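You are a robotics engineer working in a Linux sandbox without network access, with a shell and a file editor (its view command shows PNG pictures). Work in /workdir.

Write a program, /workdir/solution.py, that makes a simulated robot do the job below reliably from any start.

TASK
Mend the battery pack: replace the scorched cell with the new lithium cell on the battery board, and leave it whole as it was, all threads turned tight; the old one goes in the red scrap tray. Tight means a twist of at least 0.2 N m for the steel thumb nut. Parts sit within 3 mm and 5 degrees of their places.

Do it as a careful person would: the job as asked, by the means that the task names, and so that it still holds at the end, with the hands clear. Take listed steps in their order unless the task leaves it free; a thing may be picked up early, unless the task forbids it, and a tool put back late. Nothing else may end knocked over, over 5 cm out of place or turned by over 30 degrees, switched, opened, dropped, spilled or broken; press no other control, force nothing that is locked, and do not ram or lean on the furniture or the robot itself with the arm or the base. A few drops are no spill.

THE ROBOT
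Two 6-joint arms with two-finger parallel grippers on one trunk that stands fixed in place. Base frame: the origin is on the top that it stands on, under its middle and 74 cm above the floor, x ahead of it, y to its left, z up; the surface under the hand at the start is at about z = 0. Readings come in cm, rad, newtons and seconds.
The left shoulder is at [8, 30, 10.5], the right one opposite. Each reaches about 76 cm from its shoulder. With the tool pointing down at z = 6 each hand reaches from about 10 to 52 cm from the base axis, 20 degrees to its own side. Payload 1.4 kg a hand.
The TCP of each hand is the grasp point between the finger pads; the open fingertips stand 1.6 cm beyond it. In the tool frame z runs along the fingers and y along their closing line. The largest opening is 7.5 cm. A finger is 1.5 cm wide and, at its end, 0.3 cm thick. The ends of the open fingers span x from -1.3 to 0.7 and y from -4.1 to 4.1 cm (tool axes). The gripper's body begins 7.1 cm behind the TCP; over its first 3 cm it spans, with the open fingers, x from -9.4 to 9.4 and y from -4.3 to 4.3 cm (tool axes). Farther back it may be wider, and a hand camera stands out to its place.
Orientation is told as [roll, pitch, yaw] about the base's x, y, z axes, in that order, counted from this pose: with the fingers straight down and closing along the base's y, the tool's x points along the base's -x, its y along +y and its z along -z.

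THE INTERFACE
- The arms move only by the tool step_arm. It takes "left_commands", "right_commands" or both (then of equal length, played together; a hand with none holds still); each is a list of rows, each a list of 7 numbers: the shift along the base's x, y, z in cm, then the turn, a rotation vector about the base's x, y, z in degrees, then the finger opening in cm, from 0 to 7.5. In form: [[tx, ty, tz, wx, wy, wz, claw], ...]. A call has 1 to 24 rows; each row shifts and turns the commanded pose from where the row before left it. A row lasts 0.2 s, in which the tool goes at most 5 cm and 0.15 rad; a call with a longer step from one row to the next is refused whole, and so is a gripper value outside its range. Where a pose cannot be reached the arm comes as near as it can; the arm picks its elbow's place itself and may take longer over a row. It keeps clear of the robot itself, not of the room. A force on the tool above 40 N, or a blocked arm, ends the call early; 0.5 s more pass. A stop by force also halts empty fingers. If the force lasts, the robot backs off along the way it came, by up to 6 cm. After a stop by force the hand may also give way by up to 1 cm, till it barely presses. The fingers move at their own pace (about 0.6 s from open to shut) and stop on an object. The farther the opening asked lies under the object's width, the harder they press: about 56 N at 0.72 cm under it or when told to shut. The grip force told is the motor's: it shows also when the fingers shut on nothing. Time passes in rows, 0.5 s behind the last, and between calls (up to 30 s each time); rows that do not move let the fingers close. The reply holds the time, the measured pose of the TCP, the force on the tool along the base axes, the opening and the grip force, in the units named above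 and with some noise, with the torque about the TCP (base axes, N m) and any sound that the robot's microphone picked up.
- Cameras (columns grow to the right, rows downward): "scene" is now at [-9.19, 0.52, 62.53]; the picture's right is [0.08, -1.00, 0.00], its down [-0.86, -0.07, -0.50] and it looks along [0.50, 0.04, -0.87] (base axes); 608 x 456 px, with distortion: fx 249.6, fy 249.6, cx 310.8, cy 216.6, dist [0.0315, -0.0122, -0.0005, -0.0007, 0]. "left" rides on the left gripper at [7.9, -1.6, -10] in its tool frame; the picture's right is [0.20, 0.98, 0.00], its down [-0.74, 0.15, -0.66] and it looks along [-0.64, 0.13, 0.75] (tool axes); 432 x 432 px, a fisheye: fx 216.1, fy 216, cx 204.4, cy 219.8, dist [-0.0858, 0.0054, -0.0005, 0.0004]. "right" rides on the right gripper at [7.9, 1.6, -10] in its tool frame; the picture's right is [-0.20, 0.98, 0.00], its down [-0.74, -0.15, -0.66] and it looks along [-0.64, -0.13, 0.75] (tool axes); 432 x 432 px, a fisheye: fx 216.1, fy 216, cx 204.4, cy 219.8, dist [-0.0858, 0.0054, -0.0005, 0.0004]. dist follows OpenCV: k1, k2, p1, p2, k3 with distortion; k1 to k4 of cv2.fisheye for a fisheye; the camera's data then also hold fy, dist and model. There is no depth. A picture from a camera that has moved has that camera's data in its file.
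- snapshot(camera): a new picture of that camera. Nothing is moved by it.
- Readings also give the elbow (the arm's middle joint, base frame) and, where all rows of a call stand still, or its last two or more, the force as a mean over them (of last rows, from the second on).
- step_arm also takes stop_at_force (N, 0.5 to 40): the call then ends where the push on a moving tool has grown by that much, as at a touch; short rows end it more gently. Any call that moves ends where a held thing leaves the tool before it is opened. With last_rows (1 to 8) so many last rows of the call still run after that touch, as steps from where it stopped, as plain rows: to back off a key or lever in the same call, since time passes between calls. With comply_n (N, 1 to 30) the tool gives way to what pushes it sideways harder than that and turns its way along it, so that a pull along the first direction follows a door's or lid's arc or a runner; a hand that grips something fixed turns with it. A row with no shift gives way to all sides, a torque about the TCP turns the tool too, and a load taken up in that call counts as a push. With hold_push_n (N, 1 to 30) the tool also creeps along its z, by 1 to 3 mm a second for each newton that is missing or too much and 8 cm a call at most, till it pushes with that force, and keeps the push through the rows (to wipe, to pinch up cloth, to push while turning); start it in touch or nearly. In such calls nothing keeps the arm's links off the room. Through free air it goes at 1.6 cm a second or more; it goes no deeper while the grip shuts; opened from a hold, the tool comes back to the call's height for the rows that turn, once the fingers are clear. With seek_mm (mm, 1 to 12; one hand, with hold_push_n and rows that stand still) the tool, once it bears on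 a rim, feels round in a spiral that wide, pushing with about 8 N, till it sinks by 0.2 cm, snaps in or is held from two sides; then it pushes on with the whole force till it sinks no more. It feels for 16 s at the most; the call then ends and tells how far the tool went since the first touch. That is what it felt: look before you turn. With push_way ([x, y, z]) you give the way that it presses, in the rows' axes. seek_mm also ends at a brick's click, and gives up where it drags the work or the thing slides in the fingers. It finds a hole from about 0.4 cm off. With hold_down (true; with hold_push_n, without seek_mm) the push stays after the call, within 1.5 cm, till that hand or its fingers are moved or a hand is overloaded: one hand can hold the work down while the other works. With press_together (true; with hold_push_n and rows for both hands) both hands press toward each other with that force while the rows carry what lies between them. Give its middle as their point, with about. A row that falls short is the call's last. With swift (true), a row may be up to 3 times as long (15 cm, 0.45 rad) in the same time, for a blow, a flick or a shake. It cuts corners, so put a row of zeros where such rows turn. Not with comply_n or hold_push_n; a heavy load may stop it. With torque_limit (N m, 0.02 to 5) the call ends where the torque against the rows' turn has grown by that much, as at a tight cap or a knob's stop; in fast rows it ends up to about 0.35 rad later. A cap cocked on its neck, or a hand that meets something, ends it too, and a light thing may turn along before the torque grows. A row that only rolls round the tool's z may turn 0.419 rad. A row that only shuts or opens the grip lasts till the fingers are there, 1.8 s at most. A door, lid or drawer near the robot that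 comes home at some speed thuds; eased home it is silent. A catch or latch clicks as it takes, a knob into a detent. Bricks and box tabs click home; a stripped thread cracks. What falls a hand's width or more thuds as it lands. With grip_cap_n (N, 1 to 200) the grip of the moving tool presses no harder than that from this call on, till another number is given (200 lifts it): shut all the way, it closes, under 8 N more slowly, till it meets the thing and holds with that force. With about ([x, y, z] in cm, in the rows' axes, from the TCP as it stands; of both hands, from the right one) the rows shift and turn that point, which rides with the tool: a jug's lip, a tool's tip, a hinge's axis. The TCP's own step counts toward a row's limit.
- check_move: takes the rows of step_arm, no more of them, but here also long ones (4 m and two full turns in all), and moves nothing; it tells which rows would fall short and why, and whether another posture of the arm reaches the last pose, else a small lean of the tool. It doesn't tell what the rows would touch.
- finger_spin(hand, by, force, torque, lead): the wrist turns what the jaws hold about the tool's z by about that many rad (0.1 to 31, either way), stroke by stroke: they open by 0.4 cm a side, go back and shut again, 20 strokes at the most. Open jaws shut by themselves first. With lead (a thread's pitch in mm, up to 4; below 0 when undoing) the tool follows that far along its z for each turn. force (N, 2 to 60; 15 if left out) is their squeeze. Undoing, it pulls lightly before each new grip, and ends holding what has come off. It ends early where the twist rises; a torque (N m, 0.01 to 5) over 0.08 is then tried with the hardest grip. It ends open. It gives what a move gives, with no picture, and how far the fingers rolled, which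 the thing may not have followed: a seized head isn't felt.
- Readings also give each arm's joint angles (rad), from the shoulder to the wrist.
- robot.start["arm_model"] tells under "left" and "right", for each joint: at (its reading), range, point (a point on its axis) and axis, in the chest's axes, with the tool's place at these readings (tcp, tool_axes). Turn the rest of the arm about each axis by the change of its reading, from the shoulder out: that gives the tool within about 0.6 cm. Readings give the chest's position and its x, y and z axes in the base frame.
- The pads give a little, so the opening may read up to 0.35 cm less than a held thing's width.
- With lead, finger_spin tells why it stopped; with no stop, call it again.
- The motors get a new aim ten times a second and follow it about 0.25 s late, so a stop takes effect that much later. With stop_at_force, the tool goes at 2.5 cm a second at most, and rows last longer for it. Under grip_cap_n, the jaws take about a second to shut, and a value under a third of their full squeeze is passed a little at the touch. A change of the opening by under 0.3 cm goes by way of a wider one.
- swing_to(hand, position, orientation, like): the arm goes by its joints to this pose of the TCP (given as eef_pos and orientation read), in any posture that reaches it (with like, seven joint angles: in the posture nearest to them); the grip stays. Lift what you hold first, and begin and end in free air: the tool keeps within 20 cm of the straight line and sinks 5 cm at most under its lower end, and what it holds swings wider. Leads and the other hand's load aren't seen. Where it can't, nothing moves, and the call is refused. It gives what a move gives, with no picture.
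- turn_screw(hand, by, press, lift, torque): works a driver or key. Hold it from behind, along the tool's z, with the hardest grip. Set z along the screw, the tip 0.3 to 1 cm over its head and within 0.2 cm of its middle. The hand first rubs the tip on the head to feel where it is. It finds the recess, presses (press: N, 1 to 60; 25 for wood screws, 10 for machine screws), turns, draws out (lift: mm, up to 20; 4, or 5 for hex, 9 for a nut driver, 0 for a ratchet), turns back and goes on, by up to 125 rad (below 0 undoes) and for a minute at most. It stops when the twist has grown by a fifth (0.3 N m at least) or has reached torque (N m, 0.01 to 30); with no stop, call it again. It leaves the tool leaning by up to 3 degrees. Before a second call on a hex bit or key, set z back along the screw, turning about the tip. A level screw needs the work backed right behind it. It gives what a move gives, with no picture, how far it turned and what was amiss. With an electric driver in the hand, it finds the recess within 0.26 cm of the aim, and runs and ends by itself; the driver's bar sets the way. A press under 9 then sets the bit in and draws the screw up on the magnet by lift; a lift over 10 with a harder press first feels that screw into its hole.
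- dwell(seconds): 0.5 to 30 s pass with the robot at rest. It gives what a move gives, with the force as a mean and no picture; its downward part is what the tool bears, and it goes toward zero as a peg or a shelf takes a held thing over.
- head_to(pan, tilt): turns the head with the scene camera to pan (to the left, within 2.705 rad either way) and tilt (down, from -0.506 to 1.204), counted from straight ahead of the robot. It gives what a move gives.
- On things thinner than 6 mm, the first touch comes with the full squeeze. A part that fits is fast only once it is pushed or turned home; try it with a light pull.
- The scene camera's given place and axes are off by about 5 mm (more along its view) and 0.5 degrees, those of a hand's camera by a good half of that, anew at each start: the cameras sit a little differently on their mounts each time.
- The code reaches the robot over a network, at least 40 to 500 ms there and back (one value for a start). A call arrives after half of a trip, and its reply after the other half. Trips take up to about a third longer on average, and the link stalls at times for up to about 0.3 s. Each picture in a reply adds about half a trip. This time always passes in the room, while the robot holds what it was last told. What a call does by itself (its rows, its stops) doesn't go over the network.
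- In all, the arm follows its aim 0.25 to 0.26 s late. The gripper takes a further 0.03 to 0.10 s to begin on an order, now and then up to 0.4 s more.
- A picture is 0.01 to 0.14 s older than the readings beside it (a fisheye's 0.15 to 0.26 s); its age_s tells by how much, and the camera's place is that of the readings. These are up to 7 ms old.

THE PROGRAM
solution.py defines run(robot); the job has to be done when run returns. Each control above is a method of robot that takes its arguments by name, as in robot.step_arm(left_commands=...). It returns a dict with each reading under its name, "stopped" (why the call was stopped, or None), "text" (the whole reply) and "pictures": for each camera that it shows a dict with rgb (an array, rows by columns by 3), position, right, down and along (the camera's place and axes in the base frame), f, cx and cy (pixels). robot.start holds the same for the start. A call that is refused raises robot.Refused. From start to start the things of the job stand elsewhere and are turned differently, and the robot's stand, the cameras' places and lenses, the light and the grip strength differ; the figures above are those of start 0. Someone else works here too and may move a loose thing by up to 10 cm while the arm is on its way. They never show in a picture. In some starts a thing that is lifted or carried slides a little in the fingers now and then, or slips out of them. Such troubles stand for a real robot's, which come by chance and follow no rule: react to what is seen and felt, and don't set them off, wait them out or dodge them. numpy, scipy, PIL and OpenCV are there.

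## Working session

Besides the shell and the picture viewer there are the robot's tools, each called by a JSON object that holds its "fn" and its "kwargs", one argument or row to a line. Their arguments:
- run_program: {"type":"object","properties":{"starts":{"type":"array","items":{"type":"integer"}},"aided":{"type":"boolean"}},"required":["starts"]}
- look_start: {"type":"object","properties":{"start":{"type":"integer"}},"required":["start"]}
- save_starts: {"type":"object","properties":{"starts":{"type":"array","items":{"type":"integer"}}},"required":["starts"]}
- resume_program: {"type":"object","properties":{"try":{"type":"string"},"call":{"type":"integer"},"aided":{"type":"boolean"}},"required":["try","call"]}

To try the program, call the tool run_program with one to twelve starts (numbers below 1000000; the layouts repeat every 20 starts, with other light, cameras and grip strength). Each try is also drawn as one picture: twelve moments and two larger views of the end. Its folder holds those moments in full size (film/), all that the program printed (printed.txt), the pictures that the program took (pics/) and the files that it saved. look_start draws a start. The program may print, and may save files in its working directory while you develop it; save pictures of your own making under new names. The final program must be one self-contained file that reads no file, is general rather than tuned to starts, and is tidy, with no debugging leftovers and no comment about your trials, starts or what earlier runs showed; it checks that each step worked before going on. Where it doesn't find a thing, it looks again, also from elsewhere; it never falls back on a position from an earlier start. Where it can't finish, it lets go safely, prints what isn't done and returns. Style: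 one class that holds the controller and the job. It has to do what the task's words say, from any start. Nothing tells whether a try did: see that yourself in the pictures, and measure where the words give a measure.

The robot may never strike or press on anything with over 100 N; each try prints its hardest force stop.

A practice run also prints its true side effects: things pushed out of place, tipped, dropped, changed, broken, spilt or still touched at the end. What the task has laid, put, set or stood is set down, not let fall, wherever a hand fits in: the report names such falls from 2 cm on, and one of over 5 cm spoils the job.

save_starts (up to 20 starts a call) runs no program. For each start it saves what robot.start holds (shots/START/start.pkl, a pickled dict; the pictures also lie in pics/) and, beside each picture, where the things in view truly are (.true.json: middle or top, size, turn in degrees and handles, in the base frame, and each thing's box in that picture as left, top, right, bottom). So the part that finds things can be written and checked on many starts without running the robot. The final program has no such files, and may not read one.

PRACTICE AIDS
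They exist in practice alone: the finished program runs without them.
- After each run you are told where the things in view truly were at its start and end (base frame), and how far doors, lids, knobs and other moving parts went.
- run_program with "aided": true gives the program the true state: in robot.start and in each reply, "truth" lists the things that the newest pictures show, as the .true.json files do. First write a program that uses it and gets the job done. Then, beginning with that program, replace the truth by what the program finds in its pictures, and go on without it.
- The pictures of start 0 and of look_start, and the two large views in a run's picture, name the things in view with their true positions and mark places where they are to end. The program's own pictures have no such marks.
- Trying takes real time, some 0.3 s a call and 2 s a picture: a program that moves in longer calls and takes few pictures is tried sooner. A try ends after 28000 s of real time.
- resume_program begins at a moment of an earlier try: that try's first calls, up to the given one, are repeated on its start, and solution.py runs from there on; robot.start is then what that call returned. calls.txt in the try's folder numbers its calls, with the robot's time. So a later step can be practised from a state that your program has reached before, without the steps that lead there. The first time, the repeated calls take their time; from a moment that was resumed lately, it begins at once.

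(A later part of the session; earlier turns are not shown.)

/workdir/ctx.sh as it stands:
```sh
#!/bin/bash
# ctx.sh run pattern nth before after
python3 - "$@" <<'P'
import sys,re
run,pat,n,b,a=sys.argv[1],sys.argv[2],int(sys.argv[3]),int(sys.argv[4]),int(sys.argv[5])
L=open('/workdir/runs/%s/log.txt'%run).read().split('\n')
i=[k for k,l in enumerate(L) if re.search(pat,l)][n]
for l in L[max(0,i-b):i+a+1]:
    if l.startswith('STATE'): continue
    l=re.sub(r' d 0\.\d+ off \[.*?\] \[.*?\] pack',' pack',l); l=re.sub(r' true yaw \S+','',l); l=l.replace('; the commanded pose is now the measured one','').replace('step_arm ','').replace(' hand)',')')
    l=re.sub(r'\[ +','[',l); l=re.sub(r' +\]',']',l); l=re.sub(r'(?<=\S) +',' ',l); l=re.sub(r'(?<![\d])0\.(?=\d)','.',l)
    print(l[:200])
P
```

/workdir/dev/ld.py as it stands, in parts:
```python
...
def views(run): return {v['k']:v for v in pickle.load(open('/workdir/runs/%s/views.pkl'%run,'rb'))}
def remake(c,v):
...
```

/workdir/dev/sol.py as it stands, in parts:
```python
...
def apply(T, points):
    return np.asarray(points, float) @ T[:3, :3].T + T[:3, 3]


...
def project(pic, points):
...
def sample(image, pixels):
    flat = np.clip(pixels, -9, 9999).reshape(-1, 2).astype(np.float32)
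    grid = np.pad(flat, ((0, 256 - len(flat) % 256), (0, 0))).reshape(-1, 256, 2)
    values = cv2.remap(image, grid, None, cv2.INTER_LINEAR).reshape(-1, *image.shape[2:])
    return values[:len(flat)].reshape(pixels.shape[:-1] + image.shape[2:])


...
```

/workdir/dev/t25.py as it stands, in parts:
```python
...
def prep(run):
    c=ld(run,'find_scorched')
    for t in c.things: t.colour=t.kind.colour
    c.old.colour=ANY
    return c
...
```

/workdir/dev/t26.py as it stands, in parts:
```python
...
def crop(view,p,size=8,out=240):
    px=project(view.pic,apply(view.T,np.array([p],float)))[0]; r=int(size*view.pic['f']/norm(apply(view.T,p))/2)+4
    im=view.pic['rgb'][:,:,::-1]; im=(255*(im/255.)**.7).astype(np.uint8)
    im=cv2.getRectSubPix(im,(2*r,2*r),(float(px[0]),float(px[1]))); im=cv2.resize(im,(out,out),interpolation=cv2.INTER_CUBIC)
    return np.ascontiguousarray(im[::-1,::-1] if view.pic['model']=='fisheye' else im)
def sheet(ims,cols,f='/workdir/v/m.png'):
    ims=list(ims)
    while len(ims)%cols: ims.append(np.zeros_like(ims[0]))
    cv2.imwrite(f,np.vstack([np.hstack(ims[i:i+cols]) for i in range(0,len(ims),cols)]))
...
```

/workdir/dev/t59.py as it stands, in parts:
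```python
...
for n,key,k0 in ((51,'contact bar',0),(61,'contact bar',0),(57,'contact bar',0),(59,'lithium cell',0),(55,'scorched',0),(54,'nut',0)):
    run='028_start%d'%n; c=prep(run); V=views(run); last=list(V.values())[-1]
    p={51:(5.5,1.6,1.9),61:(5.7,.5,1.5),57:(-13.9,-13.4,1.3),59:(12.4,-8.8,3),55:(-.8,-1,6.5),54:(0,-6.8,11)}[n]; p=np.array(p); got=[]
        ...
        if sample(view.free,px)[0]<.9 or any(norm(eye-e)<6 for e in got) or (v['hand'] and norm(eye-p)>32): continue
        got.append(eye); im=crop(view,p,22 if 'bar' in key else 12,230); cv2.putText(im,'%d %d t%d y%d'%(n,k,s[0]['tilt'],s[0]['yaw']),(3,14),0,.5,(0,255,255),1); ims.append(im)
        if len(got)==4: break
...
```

```bash
cd /workdir; for r in runs/02[3-8]*; do if grep -q "slipped" $r/log.txt 2>/dev/null; then n=$(grep -c "TROUBLE.*slipped" $r/log.txt); for i in $(seq 0 $((n-1))); do echo "== $r"; ./ctx.sh $(basename $r) "TROUBLE.*slipped" $i 3 0 | cut -c1-150; done; fi; done 2>&1 | head -90
```

```text
== runs/024_start20
 look 57 l 92 .99 54/55 pack [-.44 .17] 2.7 TCP [-9.09 12.51 4.49] tilt [.1 13.7] yaw -89.8 w 2.59 # 266 t 521.7
   hold 58 contact bar False [(32, .17), (46, .25)] d [0. 0. 0.] [0. 0. 0.] [-9.09 11.89 3.27] tilt [-.2 -.4] yaw -.2 ERR [.01 -.11 1.77] tilt 0
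   #267 {} | stopped in row 1 (left): the held thing left the tool | | w .03 g 21.7 F [-.7, -.3, .3] M [-.01, -.03, -.03] t 523.2
TROUBLE take_off_contactbar RuntimeError('the contact bar slipped out of the fingers') # 268 t 524.6
== runs/024_start20
   trim [.03 -.04 -.01] -> [.03 -.04 -.01 0.] in 0
 look 157 r 163 .89 20/20 pack [-.36 .16] 2.8 TCP [-9.63 -14.07 3.04] tilt [-6.5 -6.6] yaw 44.8 w 2.59 # 471 t 812.8
   #473 {} | stopped in row 9 (right): the held thing left the tool | | w .11 g .1 F [.3, -.7, .1] M [-.02, .0, -.01] t 818.2
TROUBLE screw_on_rightnut RuntimeError('the right nut slipped out of the fingers') # 474 t 819.5
== runs/024_start20
 look 165 r 313 .86 170/211 pack [-.42 .13] 3.1 TCP [-7.72 -14.28 14.24] tilt [2.7 -8.9] yaw 105.2 w 2.59 # 491 t 840.7
   hold 166 right nut True [(7, .18), (25, .66)] d [.14 0. .15] [-.1 1.7 0.] [-7.82 -13.95 12.87] tilt [-.1 1.8] yaw .3 ERR [-.02 -.05 .07] tilt 1
   #494 {} | stopped in row 7 (right): the held thing left the tool | heard: thud | w .05 g .0 F [-1.6, -.7, -1.4] M [.0, -.02, -.02] t 844.8
TROUBLE screw_on_rightnut RuntimeError('the right nut slipped out of the fingers') # 495 t 846.2
== runs/024_start21
 look 155 r 192 .95 47/49 pack [-1.36 .32] 9.2 TCP [-.08 -33.58 14.52] tilt [-14.2 -1.3] yaw -.7 w 2.51 # 463 t 708.3
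   hold 156 contact bar True [(155, .82), (152, .81)] d [-0. 0. -0.] [0. .2 -.2] [.51 -33.54 13.] tilt [1. .1] yaw -90.7 ERR [.01 -.04 -0.] tilt 1
   #466 {} | stopped in row 9 (right): the held thing left the tool | heard: thud | w .02 g 26.4 F [2.5, -.2, .1] M [.03, -.02, .06] t 711.8
TROUBLE insert_contactbar RuntimeError('the contact bar slipped out of the fingers') # 467 t 713.0
== runs/024_start21
   trim [-.04 .3 -.04] -> [.03 .1 -.04 0.] in 3
 look 174 r 133 .98 0/0 pack [-1.31 .33] 8.5 TCP [.5 -33.37 2.94] tilt [-14.7 -1.3] yaw -2.4 w 2.55 # 509 t 777.0
   #511 {} | stopped in row 8 (right): the held thing left the tool | | w .0 g .2 F [1.2, -.3, 1.5] M [.01, .04, .03] t 781.0
TROUBLE insert_contactbar RuntimeError('the contact bar slipped out of the fingers') # 512 t 782.2
== runs/024_start22
   trim [-.08 .05 0.] -> [.01 -.06 -.01 0.] in 1
   stroke True turns 6.36 F [1. -.7 .2] M [-.04 .02 -.03] w .01 g 28.4 # 126
 look 28 r 559 .81 366/488 pack [-.02 -.03] .0 TCP [-.24 -7.25 12.35] tilt [-9.2 -3.1] yaw 19.9 w .01 # 128 t 232.3
TROUBLE take_off_rightnut RuntimeError('the right nut slipped out of the fingers') # 129 t 234.2
== runs/024_start24
   stroke True turns 6.97 F [-1.6 .9 4.6] M [-.08 .07 -.04] w 1.91 g 23.0 # 338
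 look 71 l 277 .95 188/203 pack [-.82 -.02] 7.3 TCP [-2.61 8.74 12.33] tilt [-.7 4.9] yaw -63.2 w 1.89 # 340 t 605.4
   #341 {} | stopped in row 2 (left): the held thing left the tool | | w .02 g .0 F [.0, -.9, -.1] M [-.02, -.01, .01] t 606.9
TROUBLE take_off_leftnut RuntimeError('the left nut slipped out of the fingers') # 342 t 608.2
== runs/024_start24
 look 89 l 127 .32 0/274 LOST pack [-1. -.17] 8.1 TCP [-1.1 -.09 11.53] tilt [-2.8 22.1] yaw -81.8 w 4.15 # 396 t 673.3
   trim [.07 .07 .22] -> [-.03 0. .18 0.] in 3
 look 90 l 81 .3 2/192 LOST pack [-1. -.17] 8.1 TCP [-1.06 -.39 8.24] tilt [-2.6 21.9] yaw -81.9 w 1.76 # 402 t 680.7
TROUBLE scrap RuntimeError('the scorched cell slipped out of the fingers') # 403 t 683.0
== runs/024_start25
   trim [.25 .26 0.] -> [.13 .06 .27 0.] in 3
   stroke True turns 6.36 F [.5 1.9 -.2] M [-.07 -.02 -.09] w .52 g 24.9 # 266
 look 52 r 492 .83 338/440 pack [-.26 .13] .9 TCP [-.75 6.81 11.89] tilt [-8.4 -4.1] yaw 21.3 w .48 # 268 t 508.9
TROUBLE take_off_leftnut RuntimeError('the left nut slipped out of the fingers') # 269 t 511.1
== runs/024_start26
 look 21 r 546 .89 378/443 pack [-0. .03] .2 TCP [-.32 -7.2 14.81] tilt [-6.7 -6.9] yaw 47.8 w 2.61 # 107 t 206.0
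   hold 22 right nut True [(28, .74), (28, .74)] d [-.02 -.02 -.01] [-0. 0. 0.] [.08 -6.78 13.35] tilt [-.1 .3] yaw .1 ERR [-.02 .12 -.05] tilt 1
   #110 {} | stopped in row 10 (right): the held thing left the tool | | w .01 g 25.0 F [-.1, -.3, .4] M [.02, -.01, .0] t 210.5
TROUBLE take_off_rightnut RuntimeError('the right nut slipped out of the fingers') # 111 t 211.7
== runs/024_start26
   find 172 left nut True [(42, .7)] [-9.15 13.78 1.7] tilt [0. -0.] yaw -.2 ERR [-.05 .08 -0.] tilt 0
   trim [-.1 .1 .06] -> [-.04 .12 .04 0.] in 3
 look 173 l 247 .8 111/159 pack [-1.57 -.05] -6.6 TCP [-9.41 13.98 2.92] tilt [-8.2 4.9] yaw -29.9 w 2.58 # 732 t 1125.1
TROUBLE screw_on_leftnut RuntimeError('the left nut slipped out of the fingers') # 733 t 1127.5
== runs/024_start27
   trim [-.01 -.02 0.] -> [-.01 -.02 0. 0.] in 0
   stroke True turns 6.37 F [.7 -.5 .3] M [-.03 -.03 -.02] w .0 g 29.6 # 124
 look 27 r 570 .84 376/483 pack [0. .04] .1 TCP [-.41 -7.01 12.21] tilt [-9.1 -1.9] yaw 13.1 w .0 # 126 t 238.1
TROUBLE take_off_rightnut RuntimeError('the right nut slipped out of the fingers') # 127 t 240.1
== runs/024_start28
   find 144 left nut True [(39, .65)] [-8.27 1.42 1.7] tilt [-0. -0.] yaw .4 ERR [.03 .12 0.] tilt 0
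   trim [-.11 -.09 -1.15] -> [-.09 .37 -.85 0.] in 3
 look 145 r 263 .91 83/108 pack [-.41 -.07] -1.2 TCP [-8.43 .79 3.94] tilt [-10. 2.8] yaw 15.3 w 2.28 # 560 t 897.8
TROUBLE screw_on_leftnut RuntimeError('the left nut slipped out of the fingers') # 561 t 899.8
== runs/026_start37
 look 54 r 199 .98 123/127 pack [.36 .14] -.5 TCP [.56 -.26 14.63] tilt [-.4 -14.6] yaw 89.6 w 2.53 # 263 t 478.8
   hold 55 contact bar True [(153, .81), (155, .82)] d [0. 0. 0.] [0. 0. 0.] [.59 .25 13.08] tilt [-0. -.3] yaw -.6 ERR [.19 .15 -.02] tilt 0
   #266 {} | stopped in row 8 (right): the held thing left the tool | heard: thud | w .04 g 2.7 F [-1.5, -.9, -.5] M [.01, .07, -.02] t 482.8
TROUBLE take_off_contactbar RuntimeError('the contact bar slipped out of the fingers') # 267 t 484.0
== runs/026_start37
 look 106 r 129 .91 0/0 nopack pack [.38 .09] -.6 TCP [5.44 -31.18 14.48] tilt [-8.7 1.9] yaw -15.1 w 2.57 # 381 t 623.5
   hold 107 right nut True [(26, .68), (27, .73)] d [0. 0. 0.] [0. 0. 0.] [5.82 -31.24 13.17] tilt [.6 -.3] yaw .0 ERR [.02 .06 .07] tilt 1
   #383 {} | stopped in row 17 (right): the held thing left the tool | heard: thud | w .0 g 12.8 F [-.7, .3, .4] M [.05, .04, .01] t 628.8
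TROUBLE screw_on_rightnut RuntimeError('the right nut slipped out of the fingers') # 384 t 630.0
== runs/027_start45
 look 22 r 298 .89 154/185 pack [.44 -.17] 3.2 TCP [1.19 -7.28 14.73] tilt [5. -7.8] yaw 125.2 w 2.6 # 122 t 243.5
   hold 23 right nut True [(35, .92), (35, .95), (22, .52)] d [0. 0. 0.] [0. 0. 0.] [.94 -6.89 13.47] tilt [-.6 -.2] yaw 125.2 ERR [.04 .11 -.03] tilt
   #124 {} | stopped in row 10 (right): the held thing left the tool | | w .02 g 18.9 F [.0, -1.1, -.6] M [.05, -.04, .02] t 247.2
TROUBLE take_off_rightnut RuntimeError('the right nut slipped out of the fingers') # 125 t 248.6
== runs/028_start54
   hold 44 left nut True [(28, .78), (29, .81), (10, .26)] d [0. 0. 0.] [0. 0. 0.] [-.6 6.27 12.69] tilt [1.1 1.3] yaw 141.2 ERR [.1 -.03 -.01] tilt 0
SET left nut [-7.5 -15. 1.7] tilt [0. -0.] yaw -15.0
   #232 {} | stopped in row 10 (right): the held thing left the tool | | w .02 g 41.4 F [-.6, -1.7, -1.0] M [-.01, -.02, -.04] t 443.4
TROUBLE take_off_leftnut RuntimeError('the left nut slipped out of the fingers') # 233 t 444.6
== runs/028_start57
 look 74 r 244 .58 184/361 pack [.12 .23] 3.0 TCP [.24 -.42 12.56] tilt [3.6 -14.3] yaw 93.4 w 5.02 # 310 t 538.6
   trim [-.07 .07 .02] -> [-.03 .02 .05 0.] in 1
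 look 75 r 203 .6 139/277 pack [-.27 .22] 3.0 TCP [-.18 -.38 10.37] tilt [-.3 -14.3] yaw 92.8 w 2.59 # 314 t 542.8
TROUBLE take_off_contactbar RuntimeError('the contact bar slipped out of the fingers') # 315 t 545.5
```

```bash
cd /workdir/dev; cat > t60.py <<'E'
from t26 import *
LOG[0]=open(os.devnull,'w'); ims=[]
n,key=61,'contact bar'
run='028_start%d'%n; c=prep(run); V=views(run)
p=np.array((5.7,.5,1.5)); got=[]
for k,v in reversed(list(V.items())):
    s=[x for x in v['truth'] if key in x['name'] and norm(np.array(x['centre'])-v['H']-p)<1.5]
    if not s: continue
    h,view=remake(c,v); px=project(view.pic,apply(view.T,p[None])); eye=inv(view.T)[:3,3]
    if sample(view.free,px)[0]<.9 or any(norm(eye-e)<6 for e in got) or (v['hand'] and norm(eye-p)>32): continue
    got.append(eye); im=crop(view,p,20,480); cv2.putText(im,'%d %d t%d y%d'%(n,k,s[0]['tilt'],s[0]['yaw']),(3,14),0,.5,(0,255,255),1); ims.append(im); print(k,eye,s[0])
    if len(got)==3: break
sheet(ims,3)
E
python3 t60.py; cat t38.py | head -30; cd ..; ./ctx.sh 028_start61 "TROUBLE.*pack is not" 0 16 14 | cut -c1-170
```

```text
375 [ -3.31 -21.45  21.12] {'name': 'contact bar', 'centre': [32.7, -2.5, 1.5], 'size': [16.4, 2.6, 1.0], 'yaw': -91.0, 'tilt': 180, 'foot_top_z': [1.0, 2.0]}
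371 [-2.06 24.11 20.97] {'name': 'contact bar', 'centre': [32.7, -2.5, 1.5], 'size': [16.4, 2.6, 1.0], 'yaw': -91.0, 'tilt': 180, 'foot_top_z': [1.0, 2.0]}
367 [-8.41 14.83 20.88] {'name': 'contact bar', 'centre': [32.7, -2.5, 1.5], 'size': [16.4, 2.6, 1.0], 'yaw': -91.0, 'tilt': 180, 'foot_top_z': [1.0, 2.0]}
from t26 import *
LOG[0]=open(os.devnull,'w')
def show(c,view,fit,p,size=10,out=280):
    im=draw(M,view,[fit],4); px=project(view.pic,apply(view.T,np.array([p],float)))[0]
    if view.pic['model']=='fisheye': px=np.array(view.free.shape[::-1])-1-px
    r=int(4*size*view.pic['f']/norm(apply(view.T,p))/2)+4
    return cv2.resize(cv2.getRectSubPix(im,(2*r,2*r),(float(4*px[0]),float(4*px[1]))),(out,out),interpolation=cv2.INTER_AREA)
if __name__=='__main__':
    run='026_start21'; c=prep(run); V=views(run); ims=[]
    for k in (71,75,81,83,96):
        h,view=remake(c,V[k]); T=shift(0,20.7,2.3)@spin(np.radians(-33))@tilted(np.pi/2)
        fit=c.fit_thing(view,c.old,T,[.3,.3,0,0,0,.05],(3,2,1.5)); ims.append(show(c,view,fit,T[:3,3]))
        print(k,fit.good,round(fit.share,2),fmto(fit.T),c.likeness(view,c.old,np.array([T,fit.T]),True))
        c.old.T=None
        for s,G in c.guesses(view,c.old,None)[:4]: print('     ',round(s,2),fmto(G))
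    run='026_start37'; c=prep(run); V=views(run); n=0
    for k,v in V.items():
        if k<120 or n>=5: continue
        p=np.array([2.3,-21.6,1.7]); h,view=remake(c,v)
        if sample(view.free,project(view.pic,apply(view.T,p[None])))[0]<.9 or v['hand']=='left': continue
        n+=1; T=shift(*p)@tilted(np.pi)
        fit=c.fit_thing(view,c.nuts[0],T,[.3,.3,0,0,0,.05],(3,2,1.5)); ims.append(show(c,view,fit,p,6))
        print(k,fit.good,round(fit.share,2),fmto(fit.T),c.likeness(view,c.nuts[0],np.array([T,fit.T]),True))
    sheet(ims,5)
   find 206 still_there left nut True [(56, 1.37), (56, 1.38)] [-2.69 7.27 11.2] tilt [0. -0.] yaw 4.3 ERR [-.09 .27 .2] tilt 0
 look 207 l 332 .91 238/269 pack [-1.48 .38] 9.9 TCP [-2.83 7.74 14.51] tilt [-2.1 8.3] yaw -75.1 w 4.99 # 469 t 879.8
   find 208 still_there left nut True [(58, 1.42), (57, 1.42)] [-2.69 7.26 11.2] tilt [0. -0.] yaw 8.8 ERR [-.09 .26 .2] tilt 0
   trim [.17 -.05 .18] -> [-.04 -.01 .17 0.] in 1
 look 209 l 247 .95 162/175 pack [-1.46 .43] 9.9 TCP [-2.72 7.77 12.2] tilt [-2.3 8.8] yaw -75.0 w 2.6 # 473 t 884.7
 look 210 l 197 .74 110/180 pack [-1.44 .16] 8.7 TCP [-2.69 7.11 13.04] tilt [-3.2 8.4] yaw -75.0 w 2.6 # 476 t 888.8
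   hold 211 left nut True [(33, .87), (33, .87), (13, .33)] d [0. 0. 0.] [0. 0. 0.] [-2.61 6.69 12.03] tilt [-.9 -.4] yaw -75.0 ERR [-.41 .19 -.17] tilt 4
SET left nut [7.5 12. 1.7] tilt [-0. 0.] yaw -30.0
 look 212 l 83 .38 11/131 LOST pack [-1.44 .16] 8.7 TCP [7.19 12.49 5.13] tilt [-8.1 5.] yaw -30.5 w 2.61 # 480 t 893.1
   hold 213 left nut True [(23, .59), (28, .7), (29, .72)] d [0. 0. 0.] [0. 0. 0.] [7.46 12.23 4.17] tilt [-.4 .3] yaw -29.9 ERR [-.04 .23 .07] tilt 6
 look 214 l 98 .4 15/156 LOST pack [-1.44 .16] 8.7 TCP [7.23 12.33 6.35] tilt [-8.4 5.2] yaw -30.3 w 4.67 # 484 t 899.6
   find 215 still_there left nut True [(51, 1.16), (50, 1.17)] [7.46 12.25 1.7] tilt [-0. 0.] yaw -30.0 ERR [.06 .15 0.] tilt 0
STEP take_off_contactbar # 484 t 899.6
PICK contact bar right lean .25 yaw 99 [-1.44 .16 9.2] tilt [0. -0.] yaw 8.7
 look 216 r 177 .4 176/355 LOST pack [-1.44 .16] 8.7 TCP [-.86 -1.3 14.1] tilt [9.5 -11.3] yaw 107.0 w 4.97 # 488 t 908.2
TROUBLE take_off_contactbar RuntimeError('the pack is not where it was') # 488 t 908.2
STEP take_off_contactbar # 491 t 914.4
PICK contact bar right lean .25 yaw 90 [.08 1.44 9.2] tilt [0. -0.] yaw -.1
 look 218 r 411 .93 341/371 pack [-.06 1.47] .2 TCP [.01 .98 14.21] tilt [-.1 -13.9] yaw 90.1 w 4.97 # 494 t 920.2
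 look 219 r 391 .91 327/363 pack [-.08 1.52] .2 TCP [-.2 1. 12.22] tilt [.6 -13.7] yaw 90.4 w 4.97 # 496 t 921.9
   trim [.03 -.08 .27] -> [.02 -.1 -.04 0.] in 2
 look 220 r 316 .91 246/277 pack [-.08 1.53] .2 TCP [-.09 .99 10.53] tilt [0. -14.2] yaw 90.3 w 2.53 # 501 t 927.6
 look 221 r 193 .96 118/125 pack [-.02 1.54] .1 TCP [.04 1.04 12.7] tilt [.3 -14.4] yaw 90.3 w 2.53 # 503 t 930.3
 look 222 r 201 .96 121/129 pack [-.04 1.57] .1 TCP [.06 1.18 14.23] tilt [.2 -14.5] yaw 90.3 w 2.53 # 505 t 932.3
   hold 223 contact bar True [(147, .79), (147, .79), (134, .72)] d [0. 0. 0.] [0. 0. 0.] [.07 1.73 12.9] tilt [.2 -.3] yaw .2 ERR [.07 .23 -0.] tilt 0
SET contact bar [-7.5 -19.5 1.5] tilt [0. -0.] yaw -.0
 look 224 r 114 .86 1/1 nopack pack [-.04 1.57] .1 TCP [-7.84 -20.28 4.72] tilt [.7 -14.3] yaw 90.4 w 2.53 # 508 t 936.8
   hold 225 contact bar True [(149, .8), (149, .8), (149, .8)] d [0. 0. 0.] [0. 0. 0.] [-7.85 -19.74 3.39] tilt [.7 -0.] yaw .3 ERR [-.05 .06 -.01] tilt 1
 look 226 r 143 .88 32/33 nopack pack [-.04 1.57] .1 TCP [-8.51 -20.03 6.94] tilt [1.9 -14.1] yaw 89.7 w 4.61 # 512 t 942.9
```

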